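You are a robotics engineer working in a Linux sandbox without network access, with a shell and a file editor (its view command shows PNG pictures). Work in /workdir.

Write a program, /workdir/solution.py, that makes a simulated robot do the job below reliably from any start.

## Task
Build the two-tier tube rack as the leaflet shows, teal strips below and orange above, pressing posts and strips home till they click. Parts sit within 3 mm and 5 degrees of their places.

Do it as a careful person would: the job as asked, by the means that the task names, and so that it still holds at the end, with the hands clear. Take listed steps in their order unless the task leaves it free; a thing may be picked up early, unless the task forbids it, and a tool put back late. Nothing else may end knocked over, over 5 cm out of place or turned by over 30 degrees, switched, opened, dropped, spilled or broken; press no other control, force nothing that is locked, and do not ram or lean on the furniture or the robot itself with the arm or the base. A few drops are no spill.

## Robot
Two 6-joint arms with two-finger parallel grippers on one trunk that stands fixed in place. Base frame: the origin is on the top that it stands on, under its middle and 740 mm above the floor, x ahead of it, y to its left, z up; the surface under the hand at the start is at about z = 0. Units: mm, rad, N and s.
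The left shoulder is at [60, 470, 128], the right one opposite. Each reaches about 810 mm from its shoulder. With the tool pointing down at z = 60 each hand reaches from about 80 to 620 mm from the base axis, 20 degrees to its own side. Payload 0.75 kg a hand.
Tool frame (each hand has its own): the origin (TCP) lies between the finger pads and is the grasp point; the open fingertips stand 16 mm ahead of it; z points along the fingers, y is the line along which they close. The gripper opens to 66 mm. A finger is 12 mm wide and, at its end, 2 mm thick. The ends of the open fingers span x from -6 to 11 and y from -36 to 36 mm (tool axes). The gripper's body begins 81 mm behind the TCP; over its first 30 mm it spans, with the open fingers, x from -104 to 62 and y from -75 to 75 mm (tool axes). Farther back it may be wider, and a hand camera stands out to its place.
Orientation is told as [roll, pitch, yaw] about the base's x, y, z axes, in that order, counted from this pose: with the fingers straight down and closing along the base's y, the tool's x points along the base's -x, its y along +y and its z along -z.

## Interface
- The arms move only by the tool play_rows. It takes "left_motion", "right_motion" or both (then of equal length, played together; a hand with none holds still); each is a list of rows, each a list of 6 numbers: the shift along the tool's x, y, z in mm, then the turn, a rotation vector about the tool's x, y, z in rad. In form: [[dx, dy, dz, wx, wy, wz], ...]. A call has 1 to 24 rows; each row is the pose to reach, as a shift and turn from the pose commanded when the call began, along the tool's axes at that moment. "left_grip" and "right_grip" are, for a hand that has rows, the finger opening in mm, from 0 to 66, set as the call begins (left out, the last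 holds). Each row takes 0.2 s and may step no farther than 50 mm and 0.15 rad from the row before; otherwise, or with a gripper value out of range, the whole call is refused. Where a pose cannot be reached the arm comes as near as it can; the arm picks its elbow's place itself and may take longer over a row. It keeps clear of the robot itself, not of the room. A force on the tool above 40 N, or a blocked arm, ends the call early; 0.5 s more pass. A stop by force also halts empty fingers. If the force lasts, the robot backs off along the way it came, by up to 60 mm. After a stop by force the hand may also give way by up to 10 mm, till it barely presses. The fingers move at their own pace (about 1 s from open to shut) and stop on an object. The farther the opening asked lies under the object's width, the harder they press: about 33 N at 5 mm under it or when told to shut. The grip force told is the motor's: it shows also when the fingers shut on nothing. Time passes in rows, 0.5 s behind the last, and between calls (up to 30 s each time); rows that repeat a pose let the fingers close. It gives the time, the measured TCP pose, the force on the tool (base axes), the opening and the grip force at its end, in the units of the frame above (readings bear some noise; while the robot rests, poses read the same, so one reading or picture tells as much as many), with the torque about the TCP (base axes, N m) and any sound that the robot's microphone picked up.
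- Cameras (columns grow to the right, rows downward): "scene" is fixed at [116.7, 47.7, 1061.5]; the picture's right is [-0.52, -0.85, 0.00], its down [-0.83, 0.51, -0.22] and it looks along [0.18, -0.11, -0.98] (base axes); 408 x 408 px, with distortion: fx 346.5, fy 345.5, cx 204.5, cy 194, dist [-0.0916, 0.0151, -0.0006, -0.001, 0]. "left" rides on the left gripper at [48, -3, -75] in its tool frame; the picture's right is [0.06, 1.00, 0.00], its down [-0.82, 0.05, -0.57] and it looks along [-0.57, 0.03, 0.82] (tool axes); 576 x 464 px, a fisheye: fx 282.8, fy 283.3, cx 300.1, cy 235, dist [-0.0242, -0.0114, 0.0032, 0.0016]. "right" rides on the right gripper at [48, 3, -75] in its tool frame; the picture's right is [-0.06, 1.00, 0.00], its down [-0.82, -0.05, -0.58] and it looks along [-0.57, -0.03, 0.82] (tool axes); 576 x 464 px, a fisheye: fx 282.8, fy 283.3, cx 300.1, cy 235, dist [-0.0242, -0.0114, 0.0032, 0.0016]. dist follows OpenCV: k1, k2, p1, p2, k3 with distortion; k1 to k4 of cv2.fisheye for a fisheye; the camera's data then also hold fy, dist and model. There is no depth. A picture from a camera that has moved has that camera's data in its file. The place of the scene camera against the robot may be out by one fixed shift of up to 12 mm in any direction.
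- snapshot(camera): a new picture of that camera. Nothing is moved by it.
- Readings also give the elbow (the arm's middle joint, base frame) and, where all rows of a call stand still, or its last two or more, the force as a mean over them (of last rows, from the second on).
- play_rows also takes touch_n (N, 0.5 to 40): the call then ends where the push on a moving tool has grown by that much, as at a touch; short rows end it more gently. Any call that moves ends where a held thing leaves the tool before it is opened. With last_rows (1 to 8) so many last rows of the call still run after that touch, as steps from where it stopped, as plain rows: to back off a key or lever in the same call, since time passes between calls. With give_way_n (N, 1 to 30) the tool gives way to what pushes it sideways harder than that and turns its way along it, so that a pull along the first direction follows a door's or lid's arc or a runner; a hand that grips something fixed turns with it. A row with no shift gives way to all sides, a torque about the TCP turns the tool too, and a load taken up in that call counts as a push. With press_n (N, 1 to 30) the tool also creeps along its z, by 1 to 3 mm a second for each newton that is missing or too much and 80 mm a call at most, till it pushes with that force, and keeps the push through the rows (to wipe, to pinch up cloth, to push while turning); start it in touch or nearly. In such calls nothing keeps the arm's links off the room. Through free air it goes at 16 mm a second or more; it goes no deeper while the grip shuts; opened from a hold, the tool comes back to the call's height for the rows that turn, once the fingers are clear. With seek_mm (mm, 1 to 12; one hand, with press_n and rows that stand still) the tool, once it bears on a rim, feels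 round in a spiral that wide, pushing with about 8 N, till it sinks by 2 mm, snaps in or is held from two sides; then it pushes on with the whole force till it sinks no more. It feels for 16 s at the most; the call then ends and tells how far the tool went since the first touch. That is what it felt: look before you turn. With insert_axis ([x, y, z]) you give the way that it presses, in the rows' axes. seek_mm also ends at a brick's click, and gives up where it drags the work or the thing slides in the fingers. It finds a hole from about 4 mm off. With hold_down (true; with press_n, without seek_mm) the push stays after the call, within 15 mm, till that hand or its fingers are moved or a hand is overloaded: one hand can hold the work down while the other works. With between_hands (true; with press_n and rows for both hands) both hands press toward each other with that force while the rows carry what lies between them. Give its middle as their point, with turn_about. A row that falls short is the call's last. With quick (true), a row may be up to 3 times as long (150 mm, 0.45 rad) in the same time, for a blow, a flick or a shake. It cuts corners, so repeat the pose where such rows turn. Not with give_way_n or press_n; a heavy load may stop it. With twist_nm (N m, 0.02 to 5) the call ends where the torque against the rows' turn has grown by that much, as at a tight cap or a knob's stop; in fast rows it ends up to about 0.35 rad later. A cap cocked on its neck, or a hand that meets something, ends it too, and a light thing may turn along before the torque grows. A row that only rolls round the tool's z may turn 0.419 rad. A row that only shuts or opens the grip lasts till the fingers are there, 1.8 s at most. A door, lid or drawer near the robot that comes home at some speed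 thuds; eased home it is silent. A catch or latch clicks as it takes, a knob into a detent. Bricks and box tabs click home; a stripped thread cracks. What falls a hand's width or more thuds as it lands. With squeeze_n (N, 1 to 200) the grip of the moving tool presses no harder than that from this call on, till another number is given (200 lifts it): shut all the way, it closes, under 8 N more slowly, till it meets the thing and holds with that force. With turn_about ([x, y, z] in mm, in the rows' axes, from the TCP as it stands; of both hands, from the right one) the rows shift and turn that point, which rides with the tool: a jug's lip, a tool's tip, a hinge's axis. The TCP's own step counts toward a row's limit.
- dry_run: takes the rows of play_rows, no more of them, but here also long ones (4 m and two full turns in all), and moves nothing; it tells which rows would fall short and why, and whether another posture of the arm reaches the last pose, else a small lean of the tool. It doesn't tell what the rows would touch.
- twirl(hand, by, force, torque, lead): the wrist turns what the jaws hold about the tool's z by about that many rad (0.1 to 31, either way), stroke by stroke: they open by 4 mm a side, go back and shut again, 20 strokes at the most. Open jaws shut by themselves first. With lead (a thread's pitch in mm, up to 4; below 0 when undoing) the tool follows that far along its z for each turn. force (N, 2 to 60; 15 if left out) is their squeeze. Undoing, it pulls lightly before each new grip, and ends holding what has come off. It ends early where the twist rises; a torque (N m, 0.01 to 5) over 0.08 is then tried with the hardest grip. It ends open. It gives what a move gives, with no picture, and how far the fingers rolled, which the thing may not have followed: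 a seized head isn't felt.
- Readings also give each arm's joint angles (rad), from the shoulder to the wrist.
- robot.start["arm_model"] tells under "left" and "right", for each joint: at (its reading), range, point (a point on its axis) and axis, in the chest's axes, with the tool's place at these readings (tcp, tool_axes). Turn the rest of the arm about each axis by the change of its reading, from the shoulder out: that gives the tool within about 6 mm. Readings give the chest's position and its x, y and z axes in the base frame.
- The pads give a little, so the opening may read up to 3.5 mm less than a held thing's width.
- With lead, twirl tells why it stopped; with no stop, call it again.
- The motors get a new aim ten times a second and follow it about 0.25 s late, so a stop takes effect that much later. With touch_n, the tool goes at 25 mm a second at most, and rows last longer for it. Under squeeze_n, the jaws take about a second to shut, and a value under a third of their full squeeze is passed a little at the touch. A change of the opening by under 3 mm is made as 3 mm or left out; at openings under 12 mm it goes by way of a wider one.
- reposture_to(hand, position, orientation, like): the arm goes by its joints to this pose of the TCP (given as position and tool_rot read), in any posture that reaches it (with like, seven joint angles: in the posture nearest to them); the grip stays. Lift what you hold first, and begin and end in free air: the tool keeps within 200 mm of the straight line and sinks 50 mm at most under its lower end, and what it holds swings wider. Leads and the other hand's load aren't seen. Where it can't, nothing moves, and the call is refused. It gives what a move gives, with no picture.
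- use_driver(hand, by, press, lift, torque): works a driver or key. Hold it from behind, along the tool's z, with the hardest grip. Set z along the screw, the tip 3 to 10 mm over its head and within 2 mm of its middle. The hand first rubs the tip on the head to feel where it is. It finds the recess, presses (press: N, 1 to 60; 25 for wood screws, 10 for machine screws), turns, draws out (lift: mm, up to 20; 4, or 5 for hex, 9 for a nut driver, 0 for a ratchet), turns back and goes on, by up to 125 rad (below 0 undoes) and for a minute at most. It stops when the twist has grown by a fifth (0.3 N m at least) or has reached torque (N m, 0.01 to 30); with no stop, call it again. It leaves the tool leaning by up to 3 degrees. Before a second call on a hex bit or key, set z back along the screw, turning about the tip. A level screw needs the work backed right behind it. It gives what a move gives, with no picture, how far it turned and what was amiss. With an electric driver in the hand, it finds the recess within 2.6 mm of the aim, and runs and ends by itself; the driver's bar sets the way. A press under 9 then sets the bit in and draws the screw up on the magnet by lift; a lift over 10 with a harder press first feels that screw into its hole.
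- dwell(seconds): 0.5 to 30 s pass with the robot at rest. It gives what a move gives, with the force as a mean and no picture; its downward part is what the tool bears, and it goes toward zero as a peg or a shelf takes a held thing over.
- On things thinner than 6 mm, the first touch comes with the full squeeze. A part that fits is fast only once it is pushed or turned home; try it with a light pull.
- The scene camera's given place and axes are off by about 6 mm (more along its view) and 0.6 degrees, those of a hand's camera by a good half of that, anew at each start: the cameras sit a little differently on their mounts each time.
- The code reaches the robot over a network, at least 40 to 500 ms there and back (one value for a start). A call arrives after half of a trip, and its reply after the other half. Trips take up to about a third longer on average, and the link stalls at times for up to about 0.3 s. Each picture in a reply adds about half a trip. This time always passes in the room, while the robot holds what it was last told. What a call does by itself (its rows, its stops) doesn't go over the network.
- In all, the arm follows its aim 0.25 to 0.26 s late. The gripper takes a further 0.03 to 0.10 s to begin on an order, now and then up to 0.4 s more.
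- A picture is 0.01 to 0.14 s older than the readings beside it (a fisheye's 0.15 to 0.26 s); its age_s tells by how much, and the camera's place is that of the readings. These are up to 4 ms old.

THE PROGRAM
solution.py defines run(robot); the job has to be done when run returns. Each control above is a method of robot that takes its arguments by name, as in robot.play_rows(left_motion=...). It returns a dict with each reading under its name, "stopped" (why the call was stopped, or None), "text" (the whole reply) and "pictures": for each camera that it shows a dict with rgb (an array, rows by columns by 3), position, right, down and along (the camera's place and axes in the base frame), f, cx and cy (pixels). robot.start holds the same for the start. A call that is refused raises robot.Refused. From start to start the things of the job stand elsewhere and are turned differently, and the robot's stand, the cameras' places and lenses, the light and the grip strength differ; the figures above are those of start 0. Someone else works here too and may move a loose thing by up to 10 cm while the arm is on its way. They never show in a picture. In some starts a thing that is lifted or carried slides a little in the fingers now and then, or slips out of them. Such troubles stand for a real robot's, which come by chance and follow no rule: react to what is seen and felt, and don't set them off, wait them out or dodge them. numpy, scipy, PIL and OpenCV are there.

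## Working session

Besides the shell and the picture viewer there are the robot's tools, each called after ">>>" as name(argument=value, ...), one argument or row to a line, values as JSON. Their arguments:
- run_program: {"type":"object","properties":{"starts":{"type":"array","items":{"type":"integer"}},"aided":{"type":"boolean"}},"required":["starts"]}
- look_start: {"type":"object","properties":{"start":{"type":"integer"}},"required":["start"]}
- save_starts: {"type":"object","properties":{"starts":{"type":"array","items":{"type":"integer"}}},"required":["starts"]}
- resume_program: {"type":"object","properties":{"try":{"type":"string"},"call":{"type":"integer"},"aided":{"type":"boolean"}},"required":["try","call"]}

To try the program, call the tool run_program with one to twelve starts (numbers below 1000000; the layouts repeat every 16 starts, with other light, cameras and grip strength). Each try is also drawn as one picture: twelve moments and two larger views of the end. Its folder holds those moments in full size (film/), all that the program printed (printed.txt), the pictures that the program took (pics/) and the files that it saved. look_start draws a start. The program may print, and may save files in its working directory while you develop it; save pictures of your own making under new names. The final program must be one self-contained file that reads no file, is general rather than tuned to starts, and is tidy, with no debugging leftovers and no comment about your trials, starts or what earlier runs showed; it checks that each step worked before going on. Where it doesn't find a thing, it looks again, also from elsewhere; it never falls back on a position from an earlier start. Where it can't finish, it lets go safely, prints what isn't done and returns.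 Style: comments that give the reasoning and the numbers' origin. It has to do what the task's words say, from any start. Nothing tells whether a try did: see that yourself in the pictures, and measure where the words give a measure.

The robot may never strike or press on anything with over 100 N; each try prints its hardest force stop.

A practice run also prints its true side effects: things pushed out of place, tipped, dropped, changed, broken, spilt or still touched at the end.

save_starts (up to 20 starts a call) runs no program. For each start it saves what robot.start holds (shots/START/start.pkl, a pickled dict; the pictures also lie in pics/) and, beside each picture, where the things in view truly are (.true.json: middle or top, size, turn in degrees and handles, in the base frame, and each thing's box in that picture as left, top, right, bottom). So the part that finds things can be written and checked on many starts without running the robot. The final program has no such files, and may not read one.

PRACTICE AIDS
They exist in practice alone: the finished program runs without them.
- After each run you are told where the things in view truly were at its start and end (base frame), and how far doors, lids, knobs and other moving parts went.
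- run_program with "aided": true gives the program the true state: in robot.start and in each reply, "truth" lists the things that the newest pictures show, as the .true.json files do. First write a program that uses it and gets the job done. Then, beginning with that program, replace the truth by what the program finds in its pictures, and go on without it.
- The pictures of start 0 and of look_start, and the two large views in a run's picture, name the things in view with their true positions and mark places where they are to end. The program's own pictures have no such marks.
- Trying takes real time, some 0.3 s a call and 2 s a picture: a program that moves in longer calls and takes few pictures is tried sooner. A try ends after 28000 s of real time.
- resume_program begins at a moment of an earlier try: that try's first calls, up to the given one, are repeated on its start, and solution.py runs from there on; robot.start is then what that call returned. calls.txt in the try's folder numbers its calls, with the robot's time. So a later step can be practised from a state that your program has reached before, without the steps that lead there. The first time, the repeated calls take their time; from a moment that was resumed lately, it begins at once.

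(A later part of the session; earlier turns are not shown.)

View /workdir/pics/m.png

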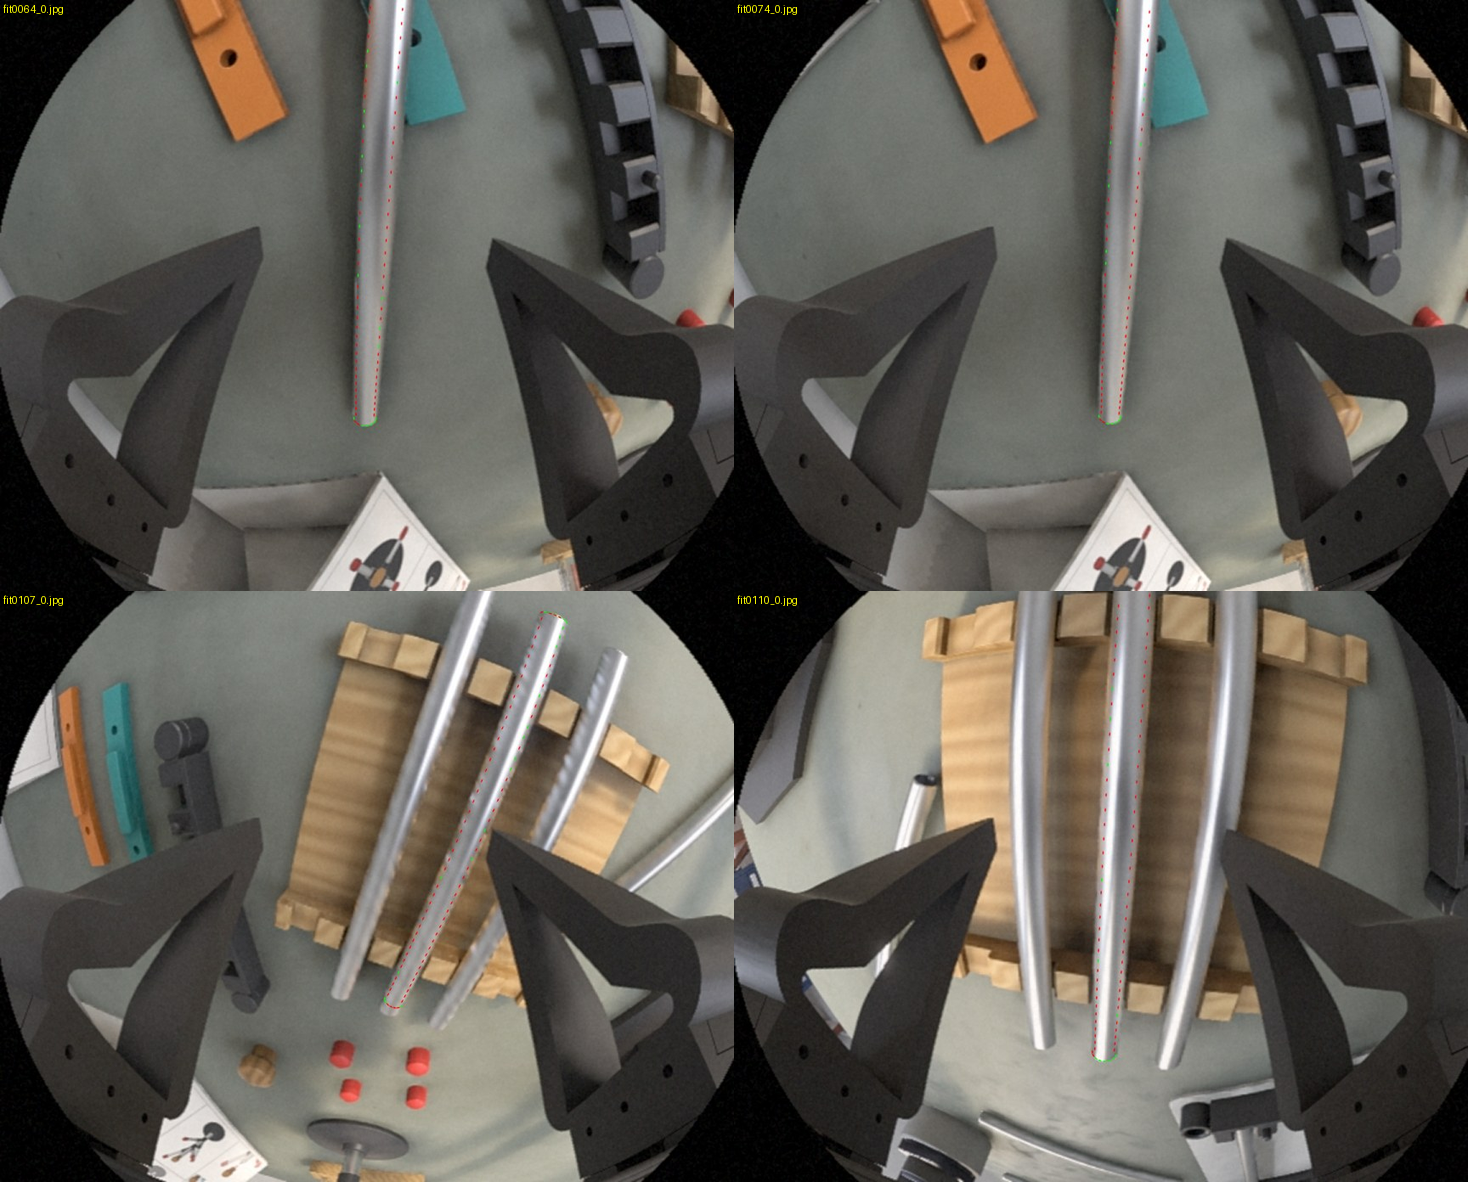

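```bash
cd /workdir; grep -v "sink\|  tube -\?1\|    rack" runs/016_start8/debug.txt | awk '$1>=84 && $1<=275' | sed 's/array//g; s/  */ /g' | cut -c1-150 | grep -v "candidate"
```

```text
88 tube [ 0.9 1. 0.8 1.5 1.1 3.8 2.1 0.5 -3. ] right [ 522.1 -339.9 14.9] cost 3.3 seat [ 0. 0. 23.6] grasp [ 0.2 0. -1. ] [ 1. 0. 13.4]
90 refit 109 0.61 0.36 [ 0.3 -1.3 2. ] [ 522.5 -341.2 17. ] [ 1.1 -0. ]
92 refit 79 0.71 0.24 [-0. -0.2 -0.1] [ 522.4 -341.4 16.9] [ 1. -0.]
94 at grasp [ 0.1 -0.2 -0.8] [1.6 1. 3.4] 24.5
95 closed 11.5 29.9 [ 0.5 -0.5 -1. ]
98 load SLID (69, 0.54, 9, ([ 0.2, -0.3, 1. , -0.1, -0.6, -0.1])) (69, 0.68, 14, ([ 0.4, -0.1, 5.4, -0. , -2.3, -0. ]))
100 load (68, 0.72, 14, ([-0.5, 0.1, 1. , 0.1, 0.1, 0.1])) (69, 0.68, 14, ([0.3, 0.1, 1.3, 0. , 0.4, 0. ]))
106 tube down 5.4 1.0 [-1.4 0.9 5.2] [-1.4 1.4 5.6] [ -7.5 -10.6 6.7]
113 tube down 5.5 1.0 [-0.4 1. 6.8] [-0.4 1.3 4.2] [-6.7 -7.1 4.6]
117 load (68, 0.66, 11, ([-0.3, 0.1, 1. , 0. , 0.4, -0. ])) (68, 0.68, 11, ([ 0.2, 0.1, 1.5, 0. , 0.7, -0. ]))
119 load (68, 0.6, 10, ([-0.3, 0.1, 0.8, 0. , 0.3, -0. ])) (68, 0.56, 10, ([ 0.5, 0.1, 1.5, 0. , -0.2, -0. ]))
127 tube down 9.2 2.0 [-1.2 1.5 9.3] [-1.2 0.8 9.1] [-2.2 -4.3 3.9]
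135 tube down 8.9 2.0 [ 0.9 2. 10.3] [0.8 0.6 7.4] [-0.5 -0.7 5.2]
137 SETBACK a tube does not go in
140 load SLID (68, 0.53, 8, ([-0.4, 0. , 0.4, 0. , 0.2, -0. ])) (68, 0.63, 12, ([-2.4, 0. , -1.6, 0. , 3.4, -0. ]))
149 tube [ 0.9 1. 0.8 1.5 1.1 3.8 2.1 0.5 -3. ] right [ 528.1 -339.7 24.5] cost 3.0 seat [ 0. 0. 23.6] grasp [-0.2 0. -1. ] [ 5.5 0. 12.3]
151 refit 108 0.63 0.53 [ 4. 5.5 -1.1] [ 532.1 -334.2 23.3] [1.8 0. ]
153 refit 86 0.6 0.57 [-0.3 -0.2 -0.1] [ 531.8 -334.4 23.2] [1.8 0. ]
158 at grasp [ 0.3 -0.7 0.2] [ 0.4 1.1 -4.8] 24.2
159 closed 11.2 30.2 [1.4 0.1 1.8]
162 load (73, 0.63, 17, ([ 0.8, 0.1, 1.1, 0.1, -0.8, -0.3])) (72, 0.65, 17, ([-0.1, 0. , 3.9, 0. , 0.3, -0.3]))
164 load (74, 0.66, 16, ([ 0.1, 0. , 0.2, 0. , -0.1, -0. ])) (72, 0.67, 17, ([-0.1, 0. , 1.3, 0. , 0.3, -0. ]))
171 tube down 4.2 5.0 [ 3.7 -0.3 4. ] [3.7 1.3 4.4] [ 1.3 -0.8 6.7]
179 tube down 10.5 5.0 [-8.5 2.8 9.3] [-8.5 2.6 11.7] [-2.3 -2.5 7.9]
183 load (74, 0.55, 8, ([-0.1, 0. , 0.2, 0. , 0.1, -0. ])) (70, 0.53, 8, ([-0.2, 0. , 3.8, 0. , -0.3, -0. ]))
185 load (74, 0.3, 6, ([-0. , -0. , -0. , -0. , -0.1, 0. ])) (72, 0.36, 8, ([-0.8, -0. , -1.2, -0. , 1. , 0. ]))
191 tube down 4.6 5.0 [ 5. -0.1 4.1] [5. 1.2 5.1] [-5.2 -6.6 5.7]
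199 tube down 9.7 5.0 [ 3.6 2.8 10.6] [3.7 2. 8.7] [-5.6 -6.1 5.3]
201 SETBACK a tube does not go in
205 load SLID (73, 0.45, 7, ([-0.2, -0. , 0. , -0. , 0.1, -0. ])) (72, 0.51, 11, ([-2.8, -0. , 1.1, -0. , 0.6, -0. ]))
211 tube [ 0.9 1. 0.8 1.5 1.1 3.8 2.1 0.5 -3. ] right [ 533.4 -335.8 24.1] cost 3.3 seat [ 0. 0. 23.6] grasp [ 0. 0. -1.] [ 3.3 0. 12.2]
213 refit 108 0.56 0.45 [ 5.9 -0.7 -1.2] [ 539.3 -336.5 22.9] [ 0.9 -0. ]
215 refit 81 0.59 0.18 [ 0.2 -0.3 -0.1] [ 539.5 -336.8 22.8] [0.8 0. ]
219 at grasp [1.1 1.2 0.4] [2.2 2.3 3.2] 23.6
220 closed 9.6 29.6 [ 1. 1. -1.]
221 #STOP stopped in row 3 (right hand): the held thing left the tool; the commanded pose is now the measured one ['stopped in row 3 (right hand): the
221 SETBACK stopped in row 3 (right hand): the held thing left the tool; the commanded pose is now the measured one
226 tube [ 0.9 1. 0.8 1.5 1.1 3.8 2.1 0.5 -3.1] right [ 553.9 -340.2 9.5] cost 1.9 seat [ 0. 56. 23.6] grasp [ 0. 0. -1.] [-36.7 0. 7. ]
228 refit 110 0.73 0.52 [-0. 0.4 -1.2] [ 553.9 -339.7 8.3] [-0.7 0. ]
230 refit 108 0.74 0.45 [ 0.2 0.1 -0. ] [ 554.1 -339.6 8.2] [-0.6 -0. ]
232 at grasp [-0.2 -0.7 -0.1] [2.8 0.5 2.9] 24.2
233 closed 11.5 29.8 [ 0.4 -0.8 -0.3]
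236 load (86, 0.71, 17, ([-0. , 0. , 0. , -0. , 0.4, 0.3])) (86, 0.67, 16, ([ 0.9, 0. , 2.9, -0. , 2. , 0.1]))
238 load (86, 0.94, 25, ([-0.1, 0. , 0.2, 0. , -0.2, 0. ])) (85, 0.94, 25, ([-1.3, 0. , 0.8, 0. , -0.2, 0. ]))
245 tube down 3.7 -37.0 [-2.4 0.9 3.9] [-2.4 0.7 3.6] [-1.8 -1.6 8.9]
249 check 95 0.92 [1. 1. 1.8] [1. 1.1 0.8]
249 tube [3.1 2.8 3. 3.5 3.2 5.3 4. 2.4] right [150.8 -22.8 8.5] cost 2.4 seat [ 0. 0. 23.6] grasp [ 0.2 0. -1. ] [ 1.2 0. 12. ]
251 refit 116 0.61 0.44 [ 1.4 -1.6 -1.8] [152.2 -24.5 6.7] [-0.7 -0. ]
253 refit 80 0.54 0.51 [-0.1 0.1 0. ] [152.1 -24.3 6.8] [-0.7 -0. ]
253 SETBACK a tube is no longer where it was
258 tube [3.1 2.8 3. 3.5 3.2 5.3 4. 2.4] right [151. -22.9 7.1] cost 2.4 seat [ 0. 0. 23.6] grasp [ 0.2 0. -1. ] [ 1.2 0. 12. ]
260 refit 110 0.6 0.44 [ 0.6 -1.5 -0.1] [151.7 -24.4 7. ] [-1. -0.]
262 refit 78 0.51 0.47 [ 0.5 -0.4 -0. ] [152.1 -24.8 6.9] [-1. -0.]
262 SETBACK a tube is no longer where it was
267 tube [3.1 2.8 3. 3.5 3.2 5.3 4. 2.4] right [151.4 -23.2 6.9] cost 2.4 seat [ 0. 0. 23.6] grasp [ 0.2 0. -1. ] [ 1.2 0. 12. ]
269 refit 110 0.58 0.41 [ 0.6 -1. -0.2] [152. -24.3 6.6] [-0.7 -0. ]
271 refit 80 0.54 0.48 [0.5 0. 0.3] [152.6 -24.2 6.9] [-0.5 0. ]
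271 SETBACK a tube is no longer where it was
```

```bash
cd /workdir; ls; wc -l src/*.py dev/*.py; ls runs | tail -12; df -h . | tail -1
```

```text
dev
pics
runs
shots
solution.py
src
src_v1
start0
   114 src/a_vis.py
   297 src/b_fit.py
   153 src/c_shapes.py
   333 src/d_arm.py
   196 src/e_find.py
   261 src/f_plan.py
   270 src/g_world.py
   364 src/h_job.py
     9 dev/a1.py
    14 dev/a2.py
    12 dev/a3.py
     9 dev/a4.py
     6 dev/a5.py
    10 dev/a6.py
     7 dev/an1.py
    26 dev/an2.py
    13 dev/ba0.py
    44 dev/ba1.py
    18 dev/ba2.py
    19 dev/ba3.py
    47 dev/basic.py
     7 dev/build.py
    17 dev/cache.py
    42 dev/cal1.py
    11 dev/cal2.py
    14 dev/drawing.py
    16 dev/env.py
    11 dev/f1.py
    38 dev/f2.py
    44 dev/f3.py
   274 dev/fit.py
    70 dev/geo.py
    26 dev/joints.py
    23 dev/kin.py
    16 dev/lay.py
    16 dev/mont.py
    13 dev/ortho.py
    28 dev/p1.py
    94 dev/shapes.py
     8 dev/t1.py
    11 dev/t10.py
     7 dev/t2.py
    34 dev/t3.py
    15 dev/t4.py
    12 dev/t5.py
     7 dev/t6.py
    12 dev/t7.py
    26 dev/t8.py
     8 dev/t9.py
    32 dev/t_base.py
    63 dev/trace.py
   105 dev/vis.py
    26 dev/x1.py
    41 dev/x2.py
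    19 dev/x3.py
    26 dev/x4.py
  3434 total
013_start0
014_start0
015_start1
015_start10
016_start11
016_start12
016_start33
016_start35
016_start36
016_start42
016_start7
016_start8
/dev/vda        252G  3.8G   78G   5% /
```

```bash
cd /workdir; cat src/a_vis.py src/b_fit.py
```

```text
import cv2
import numpy as np
from scipy.optimize import linear_sum_assignment
from scipy.spatial.transform import Rotation


# ---------------------------------------------------------------- poses

def pose(position=(0, 0, 0), rotation=None):
    T = np.eye(4)
    T[:3, 3] = position
    if rotation is not None:
        T[:3, :3] = rotation
    return T


def rot_x(a):
    return np.array([[1, 0, 0], [0, np.cos(a), -np.sin(a)], [0, np.sin(a), np.cos(a)]])


def rot_y(a):
    return np.array([[np.cos(a), 0, np.sin(a)], [0, 1, 0], [-np.sin(a), 0, np.cos(a)]])


def rot_z(a):
    return np.array([[np.cos(a), -np.sin(a), 0], [np.sin(a), np.cos(a), 0], [0, 0, 1]])


def rot_vec(w):
    return cv2.Rodrigues(np.asarray(w, float))[0]


def inverse(T):
    return pose(-T[:3, :3].T @ T[:3, 3], T[:3, :3].T)


def apply(T, points):
    """Points of T's frame in the outer one; with a stack of poses, for each of them."""
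    shift = T[..., None, :3, 3] if T.ndim > 2 else T[:3, 3]
    return np.asarray(points, float) @ np.swapaxes(T[..., :3, :3], -1, -2) + shift


def shifted(T, by):
    T = T.copy()
    T[..., :3, 3] += by
    return T


def nudged(T, step):
    """T shifted by step[:3] and turned by step[3:], both along its own axes."""
    return T @ pose(step[:3], rot_vec(step[3:]))


def step_to(A, B):
    """The step with nudged(A, step) == B."""
    D = inverse(A) @ B
    return np.r_[D[:3, 3], Rotation.from_matrix(D[:3, :3]).as_rotvec()]


def unit(v):
    v = np.asarray(v, float)
    return v / np.maximum(np.linalg.norm(v, axis=-1, keepdims=True), 1e-9)


def spread(*sigmas):
    return np.diag(np.square(np.array(sigmas, float)))


# ---------------------------------------------------------------- pictures

class Picture:
    """One camera picture with its lens; `place` is the camera's pose (x right, y down, z along)."""

    def __init__(self, data):
        self.rgb = np.asarray(data["rgb"], np.uint8)
        self.smooth = cv2.GaussianBlur(self.rgb.astype(np.float32), (0, 0), 0.6)
        self.height, self.width = self.rgb.shape[:2]
        self.focal = np.array([data["f"], data.get("fy", data["f"])])
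        self.centre = np.array([data["cx"], data["cy"]])
        self.dist = np.asarray(data["dist"], float)
        self.fisheye = data["model"] == "fisheye"
        u, _, vt = np.linalg.svd(np.column_stack([data["right"], data["down"], data["along"]]))
        self.place = pose(data["position"], u @ vt)

    def pixels(self, points):
        """Pixels of points given in the camera's axes (OpenCV's two lens models)."""
        x, y, z = points[..., 0], points[..., 1], points[..., 2]
        k = self.dist
        if self.fisheye:
            r = np.maximum(np.hypot(x, y), 1e-9)
            t = np.minimum(np.arctan2(r, z), 1.5)
            t2 = t * t
            s = t * (1 + t2 * (k[0] + t2 * (k[1] + t2 * (k[2] + t2 * k[3])))) / r
            return np.stack([x * s, y * s], -1) * self.focal + self.centre
        z = np.maximum(z, 1.0)
        x, y = x / z, y / z
        r2 = np.minimum(x * x + y * y, 2.0)
        s = 1 + r2 * (k[0] + r2 * (k[1] + r2 * k[4]))
        return np.stack([x * s + 2 * k[2] * x * y + k[3] * (r2 + 2 * x * x),
                         y * s + 2 * k[3] * x * y + k[2] * (r2 + 2 * y * y)], -1) * self.focal + self.centre

    def inside(self, uv, margin=3):
        ok = ((uv[..., 0] > margin) & (uv[..., 0] < self.width - 1 - margin)
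              & (uv[..., 1] > margin) & (uv[..., 1] < self.height - 1 - margin))
        if self.fisheye:
            ok &= np.linalg.norm(uv - self.centre, axis=-1) < 292 - margin
        return ok

    def colours(self, uv, image=None):
        uv = np.asarray(uv, np.float32)
        flat = uv.reshape(-1, uv.shape[-2], 2)
        got = cv2.remap(self.smooth if image is None else image, flat, None, cv2.INTER_LINEAR,
                        borderMode=cv2.BORDER_REPLICATE)
        return got.reshape(uv.shape[:-1] + got.shape[2:])


# ---------------------------------------------------------------- shapes

WHITE, BLACK, STEEL, TEAL, ORANGE, FINGER, NOTHING = range(7)
# An edge shows against what lies behind, against a dark recess, or against its own side face. A steel flank
# mirrors what lies beside it; what shows is the band that mirrors the room, some 1.2 mm farther in.
OUTLINE, RECESS, CREASE, BAND = range(4)
BAND_INSET, BAND_DOUBT = 1.2, 0.7


class Shape:
    """A part as boxes and upright cylinders (to tell what hides what), and as points on its edges."""

    def __init__(self, material):
        self.material = material
        self.boxes = np.zeros((0, 2, 3))
        self.cylinders = np.zeros((0, 5))    # x, y, radius, bottom, top
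        self.flanks = np.zeros((0, 4))       # x, y, radius, z of points on a cylinder's outline
        self.edges = np.zeros((0, 13))       # point, tangent, into the main face, into the other face, kind

    def box(self, low, high):
        self.boxes = np.r_[self.boxes, [[np.minimum(low, high), np.maximum(low, high)]]]

    def cylinder(self, x, y, radius, bottom, top, points=0):
        self.cylinders = np.r_[self.cylinders, [[x, y, radius, bottom, top]]]
        for z in bottom + (top - bottom) * (np.arange(points) + 0.5) / max(points, 1):
            self.flanks = np.r_[self.flanks, [[x, y, radius, z]]]

    def _add(self, *columns):
        n = len(columns[0])
        self.edges = np.r_[self.edges, np.column_stack(
            [np.broadcast_to(c, (n, 3)) for c in columns[:4]] + [np.full(n, columns[4])])]

    def line(self, a, b, main, other, points, kind=OUTLINE):
        a, b = np.array(a, float), np.array(b, float)
        self._add(a + np.outer((np.arange(points) + 0.5) / points, b - a), unit(b - a), main, other, kind)

    def arc(self, middle, radius, main, other, points, kind=OUTLINE, span=(0, 2 * np.pi)):
        """Like line, on a level circle; the faces' directions are given as (outward, upward)."""
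        a = span[0] + (span[1] - span[0]) * (np.arange(points) + 0.5) / points
        out = np.column_stack([np.cos(a), np.sin(a), 0 * a])
        up = np.array([0, 0, 1.0])
        self._add(middle + radius * out, np.cross(up, out), main[0] * out + main[1] * up,
                  other[0] * out + other[1] * up, kind)

    def edges_from(self, eye):
        """The edge points, with those of the cylinders' outlines as they are seen from `eye`."""
        if not len(self.flanks):
            return self.edges
        x, y, r, z = np.tile(self.flanks, (2, 1)).T
        side = np.repeat([1, -1], len(self.flanks))
        a = np.arctan2(eye[1] - y, eye[0] - x) + side * np.arccos(
            np.minimum(r / np.hypot(eye[0] - x, eye[1] - y), 1))
        out = np.column_stack([np.cos(a), np.sin(a), 0 * a])
        points = np.column_stack([x, y, z]) + r[:, None] * out
        kind = np.full(len(a), BAND if self.material == STEEL else OUTLINE)
        return np.r_[self.edges, np.column_stack([points, np.tile([0, 0, 1], (len(a), 1)), -out, -out, kind])]

    def hits(self, eye, rays, shrink=0.2):
        """How far along each ray (in ray lengths) the part begins; it is shrunk so as not to hide its own edges."""
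        rays = np.where(np.abs(rays) < 1e-9, 1e-9, rays)
        first = np.full(len(rays), np.inf)
        if len(self.boxes):
            a = (self.boxes[:, 0] + shrink - eye) / rays[:, None]
            b = (self.boxes[:, 1] - shrink - eye) / rays[:, None]
            enter, leave = np.minimum(a, b).max(2), np.maximum(a, b).min(2)
            first = np.where((enter < leave) & (enter > 0), enter, np.inf).min(1)
        if len(self.cylinders):
            x, y, r, bottom, top = self.cylinders.T
            dx, dy, dz = rays.T[:, :, None]
            square = dx * dx + dy * dy
            mid = ((x - eye[0]) * dx + (y - eye[1]) * dy) / square
            half = mid * mid - ((x - eye[0]) ** 2 + (y - eye[1]) ** 2 - (r - shrink) ** 2) / square
            root = np.sqrt(np.maximum(half, 0))
            a, b = (bottom + shrink - eye[2]) / dz, (top - shrink - eye[2]) / dz
            enter = np.maximum(mid - root, np.minimum(a, b))
            leave = np.minimum(mid + root, np.maximum(a, b))
            first = np.minimum(first, np.where((half > 0) & (enter < leave) & (enter > 0), enter, np.inf).min(1))
        return first


X, Y, Z = np.eye(3)


# ---------------------------------------------------------------- fitting shapes to a picture

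class Body:
    """Shapes that move as one, with their pose and its covariance (steps as in `nudged`).

    A body that is `carried` has its pose in the camera's axes. One with no covariance stays where it
    is, and one that is not `traced` only hides others.
    """

    def __init__(self, pieces, place, cov=None, carried=False, traced=True):
        self.pieces, self.place, self.cov = pieces, place, cov
        self.carried, self.traced = carried, traced
        self.seen = self.support = self.firmness = self.evidence = 0


GREY = np.full(3, 1 / 3)
HUE = {TEAL: np.array([-1.0, 0.5, 0.5]), ORANGE: np.array([1.0, -0.3, -0.7])}


def contrast(material, behind, kind, folded):
    """The colour step expected from an edge's far side to its main face: (usable, direction or 0 for any)."""
    step = np.zeros((len(kind), 3))
    alike = behind == material
    if material == STEEL:
        step[kind == RECESS] = GREY
        return ~folded | (kind == RECESS), step
    if material in HUE:
        step[:] = np.where(alike[:, None], GREY, HUE[material])
        return ~alike | (kind != OUTLINE), step
    if material == WHITE:
        step[:] = GREY
        return behind != STEEL, step
    if material == FINGER:
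        step[:] = -GREY
        return behind != BLACK, step
    step[:] = np.where(alike[:, None], GREY, -GREY)
    for hue in HUE:
        step[behind == hue] = -HUE[hue]
    return np.where(alike, kind == RECESS, behind != STEEL), step


def visible_edges(picture, camera, bodies, mask=None, inset=BAND_INSET):
    """The edge points that the camera should see: where, across which direction, and how they move."""
    to_camera = inverse(camera)
    frames = [b.place if b.carried else to_camera @ b.place for b in bodies]
    solids = [(shape, frames[i] @ local) for i, b in enumerate(bodies) for shape, local in b.pieces]
    owners = [i for i, b in enumerate(bodies) for _ in b.pieces]
    rows = []
    for k, (shape, T) in enumerate(solids):
        if bodies[owners[k]].traced and len(shape.edges):
            e = shape.edges_from(inverse(T)[:3, 3])
            turned = (e[:, :12].reshape(-1, 4, 3) @ T[:3, :3].T).reshape(-1, 12)
            turned[:, :3] += T[:3, 3]
            rows.append(np.column_stack([turned, e[:, 12], np.full(len(e), k)]))
    e = np.concatenate(rows)
    uv = picture.pixels(e[:, :3])
    keep = picture.inside(uv) & (e[:, 2] > 15)
    material = np.array([shape.material for shape, _ in solids])
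    if mask is not None:
        at = np.clip(uv, 0, [picture.width - 1, picture.height - 1]).astype(int)
        # The camera looks in between the fingers, so they cannot hide the ends of a rod that they hold.
        held = np.array([bodies[i].carried and m in (STEEL, FINGER) for i, m in zip(owners, material)])
        keep &= (mask[at[:, 1], at[:, 0]] == 0) | (held[e[:, 13].astype(int)] & (e[:, 12] != BAND))
    e, uv = e[keep], uv[keep]
    points, piece = e[:, :3], e[:, 13].astype(int)

    depth = np.array([shape.hits(inverse(T)[:3, 3], points @ T[:3, :3]) for shape, T in solids])
    behind = np.where(np.isfinite(depth.min(0)), material[depth.argmin(0)], NOTHING)
    lens = np.stack([picture.pixels(points + 0.1 * axis) - uv for axis in np.eye(3)], -1) / 0.1
    along = np.einsum("nij,nj->ni", lens, e[:, 3:6])
    across = unit(along[:, ::-1] * [1, -1])
    slope = np.einsum("ni,nij->nj", across, lens)
    sign = np.where((slope * e[:, 6:9]).sum(1) < 0, -1.0, 1.0)[:, None]
    across, slope = across * sign, slope * sign
    folded = (slope * e[:, 9:12]).sum(1) < 0
    # An edge seen end on has no direction in the picture.
    keep = (depth.min(0) > 0.9995) & (np.linalg.norm(along, axis=1) > 0.3 * np.linalg.norm(slope, axis=1))
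    # A face's direction vector may carry its width; the edges of a sliver cannot be told apart.
    for face, shown in ((e[:, 6:9], True), (e[:, 9:12], folded)):
        keep &= ~(shown & (np.linalg.norm(face, axis=1) > 1.5) & (np.abs((slope * face).sum(1)) < 3.5))
    step = np.zeros((len(e), 3))
    for m in set(material[piece]):
        mine = material[piece] == m
        usable, step[mine] = contrast(m, behind[mine], e[mine, 12], folded[mine])
        keep[mine] &= usable
    owner = np.array(owners)[piece]

    moves = np.zeros((len(e), 1 + len(bodies), 6))
    for i, body in enumerate(bodies):
        mine = owner == i
        g = slope[mine] @ frames[i][:3, :3]
        moves[mine, 1 + i] = np.c_[g, np.cross(apply(inverse(frames[i]), points[mine]), g)]
        if not body.carried:
            moves[mine, 0] = -np.c_[slope[mine], np.cross(points[mine], slope[mine])]
    band = (e[:, 12] == BAND) * np.linalg.norm(slope, axis=1)
    # A rod's many flank points say little that is new; its few end points fix its range and its place lengthwise.
    worth = np.where(band > 0, 0.3, np.where(material[piece] == STEEL, 1.5, 1.0))
    found = dict(uv=uv + inset * band[:, None] * across, across=across, step=step, owner=owner, piece=piece,
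                 worth=worth, steel=(material[piece] == STEEL) & (behind == NOTHING) & (e[:, 12] != RECESS),
                 moves=np.column_stack([moves.reshape(len(e), 6 + 6 * len(bodies)), band]))
    return {name: value[keep] for name, value in found.items()}


def edge_strength(picture, edges, reach):
    """For each edge point, the expected kind of contrast at whole pixels up to `reach` across it."""
    s = np.arange(-reach - 1, reach + 2)
    line = edges["uv"][:, None] + s[None, :, None] * edges["across"][:, None]
    along = edges["across"][:, None, ::-1] * [1, -1]
    colour = sum(picture.colours(line + t * along) for t in (-1.3, 0, 1.3)) / 3
    change = (colour[:, 2:] - colour[:, :-2]) / 2
    strength = np.maximum(np.einsum("nsc,nc->ns", change, edges["step"]), 0)
    free = ~edges["step"].any(1)
    strength[free] = np.sqrt((change[free] ** 2).mean(2))
    # Steel is bluer than the table and the wood; highlights and shadows leave the hue alone.
    steel = edges["steel"]
    blue = np.log((colour[steel] + 8)[..., 2] / (colour[steel] + 8)[..., 1])
    strength[steel] = np.maximum(0.2 * strength[steel] + 150 * (blue[:, 2:] - blue[:, :-2]) / 2, 0)
    return strength * picture.inside(line[:, 1:-1], 0)


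def edge_peaks(strength):
    """Peaks of each profile: a weight of 0 to 1 at its pixel, and its exact offset."""
    left, mid, right = strength[:, :-2], strength[:, 1:-1], strength[:, 2:]
    peak = (mid > left) & (mid >= right)
    offset = np.arange(mid.shape[1]) - mid.shape[1] // 2 + peak * 0.5 * (right - left) / np.maximum(
        2 * mid - left - right, 1e-6)
    # Grain gives slopes of about 1 grey level a pixel; 4 is a clear edge. Weak peaks beside strong ones count less.
    nearby = cv2.dilate(mid.astype(np.float32), np.ones((1, 9), np.uint8))
    return peak * mid ** 2 / (mid ** 2 + 3.0 ** 2) * np.sqrt(mid / np.maximum(nearby, 1e-6)), offset


def best_step(moves, worth, weight, offset, start, rng):
    """The step, in units of the prior, that lays most edge points on peaks; tried from many random ones."""
    n, size = moves.shape
    reach = weight.shape[1] // 2
    grid = np.arange(-reach, reach + 0.01, 0.5)
    steps = np.r_[np.zeros((1, size)), rng.normal(size=(150, size)) * rng.uniform(0.2, 1.3, (150, 1)) - start]
    rows = np.arange(n) * len(grid)
    for blur, kept in ((3.0, 60), (1.8, 16), (1.0, 1)):
        if blur > reach / 2.5 and kept > 1:
            continue
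        near = np.exp(-0.5 * ((grid - np.arange(-reach, reach + 1)[:, None]) / blur) ** 2)
        mass = weight @ near
        pull = ((weight * offset) @ near - mass * grid) / (mass + 0.3)
        gain = np.log(1 + np.minimum(mass, 1) / 0.3)
        weighted = moves * worth[:, None] * 0.35 / blur ** 2
        solve = np.linalg.inv(0.5 * weighted.T @ moves + np.eye(size))
        for _ in range(7):
            at = np.clip(np.rint((steps @ moves.T + reach) * 2), 0, len(grid) - 1).astype(int) + rows
            steps = steps + (pull.ravel()[at] @ weighted - steps - start) @ solve
        shift = steps @ moves.T
        at = np.clip(np.rint((shift + reach) * 2), 0, len(grid) - 1).astype(int) + rows
        score = 0.35 * (gain.ravel()[at] * (np.abs(shift) < reach)) @ worth - 0.5 * ((steps + start) ** 2).sum(1)
        steps = steps[np.argsort(-score)[:kept]]
    return steps[0]


def nearest_peaks(weight, offset, shift, blur):
    """For each edge point the best peak near `shift`: its offset, and how far it is to be trusted."""
    close = weight / (1 + ((offset - shift[:, None]) / blur) ** 2) ** 2
    best = close.argmax(1)
    rows = np.arange(len(best))
    return offset[rows, best], close[rows, best]


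def shares_found(across, found):
    """The share of the edge points that were found: of all, and of those that run in the worst direction."""
    angles = np.arange(0, np.pi, np.pi / 12)
    weights = (across @ np.array([np.cos(angles), np.sin(angles)])) ** 4
    return found.sum() / max(len(found), 1), ((found @ weights + 1) / (weights.sum(0) + 2)).min() * found.any()


def align(picture, camera, camera_cov, bodies, mask=None, searches=2):
    """Fits the camera's and the bodies' poses to the picture's edges, each held by its covariance.

    The bodies are changed in place. Returns the camera's pose and the covariance of all steps, the
    camera's first.
    """
    covs = [camera_cov] + [np.zeros((6, 6)) if b.cov is None else b.cov for b in bodies]
    root = np.diag([0.0] * 6 * len(covs) + [BAND_DOUBT])
    for i, cov in enumerate(covs):
        values, vectors = np.linalg.eigh(cov)
        root[6 * i:6 * i + 6, 6 * i:6 * i + 6] = vectors * np.sqrt(np.maximum(values, 0))
    root = root[:, np.abs(root).sum(0) > 0]
    priors = [camera] + [b.place for b in bodies]
    state, rng = np.zeros(root.shape[1]), np.random.default_rng(0)
    normal = np.eye(len(state))
    for turn in range(searches + 2):
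        edges = visible_edges(picture, camera, bodies, mask, BAND_INSET + root[-1] @ state)
        if len(edges["uv"]) < 8:
            for body in bodies:
                body.seen = body.support = body.firmness = body.evidence = 0
            break
        moves = edges["moves"] @ root
        doubt = np.percentile(np.linalg.norm(moves, axis=1), 90)
        reach = int(np.clip(2.5 * doubt / (1 + turn), 5, 45)) if turn < searches else 5
        weight, offset = edge_peaks(edge_strength(picture, edges, reach))
        step = best_step(moves, edges["worth"], weight, offset, state, rng) if turn < searches else np.zeros(len(state))
        for blur in (1.5, 1.2, 1.0, 1.0):
            target, trust = nearest_peaks(weight, offset, moves @ step, blur)
            # Neighbouring points err alike, so each counts as if it were good to 1 pixel only.
            weighted = moves * (trust * edges["worth"])[:, None]
            normal = weighted.T @ moves + np.eye(len(state))
            step = np.linalg.solve(normal, target @ weighted - state)
        state = state + step
        poses = [nudged(T, s) for T, s in zip(priors, (root[:-1] @ state).reshape(-1, 6))]
        camera = poses[0]
        for i, body in enumerate(bodies):
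            mine = edges["owner"] == i
            body.place, body.seen, body.evidence = poses[1 + i], int(mine.sum()), trust[mine] @ edges["worth"][mine]
            body.support, body.firmness = shares_found(edges["across"][mine], trust[mine] > 0.25)
    return camera, root @ np.linalg.solve(normal, root.T)
```

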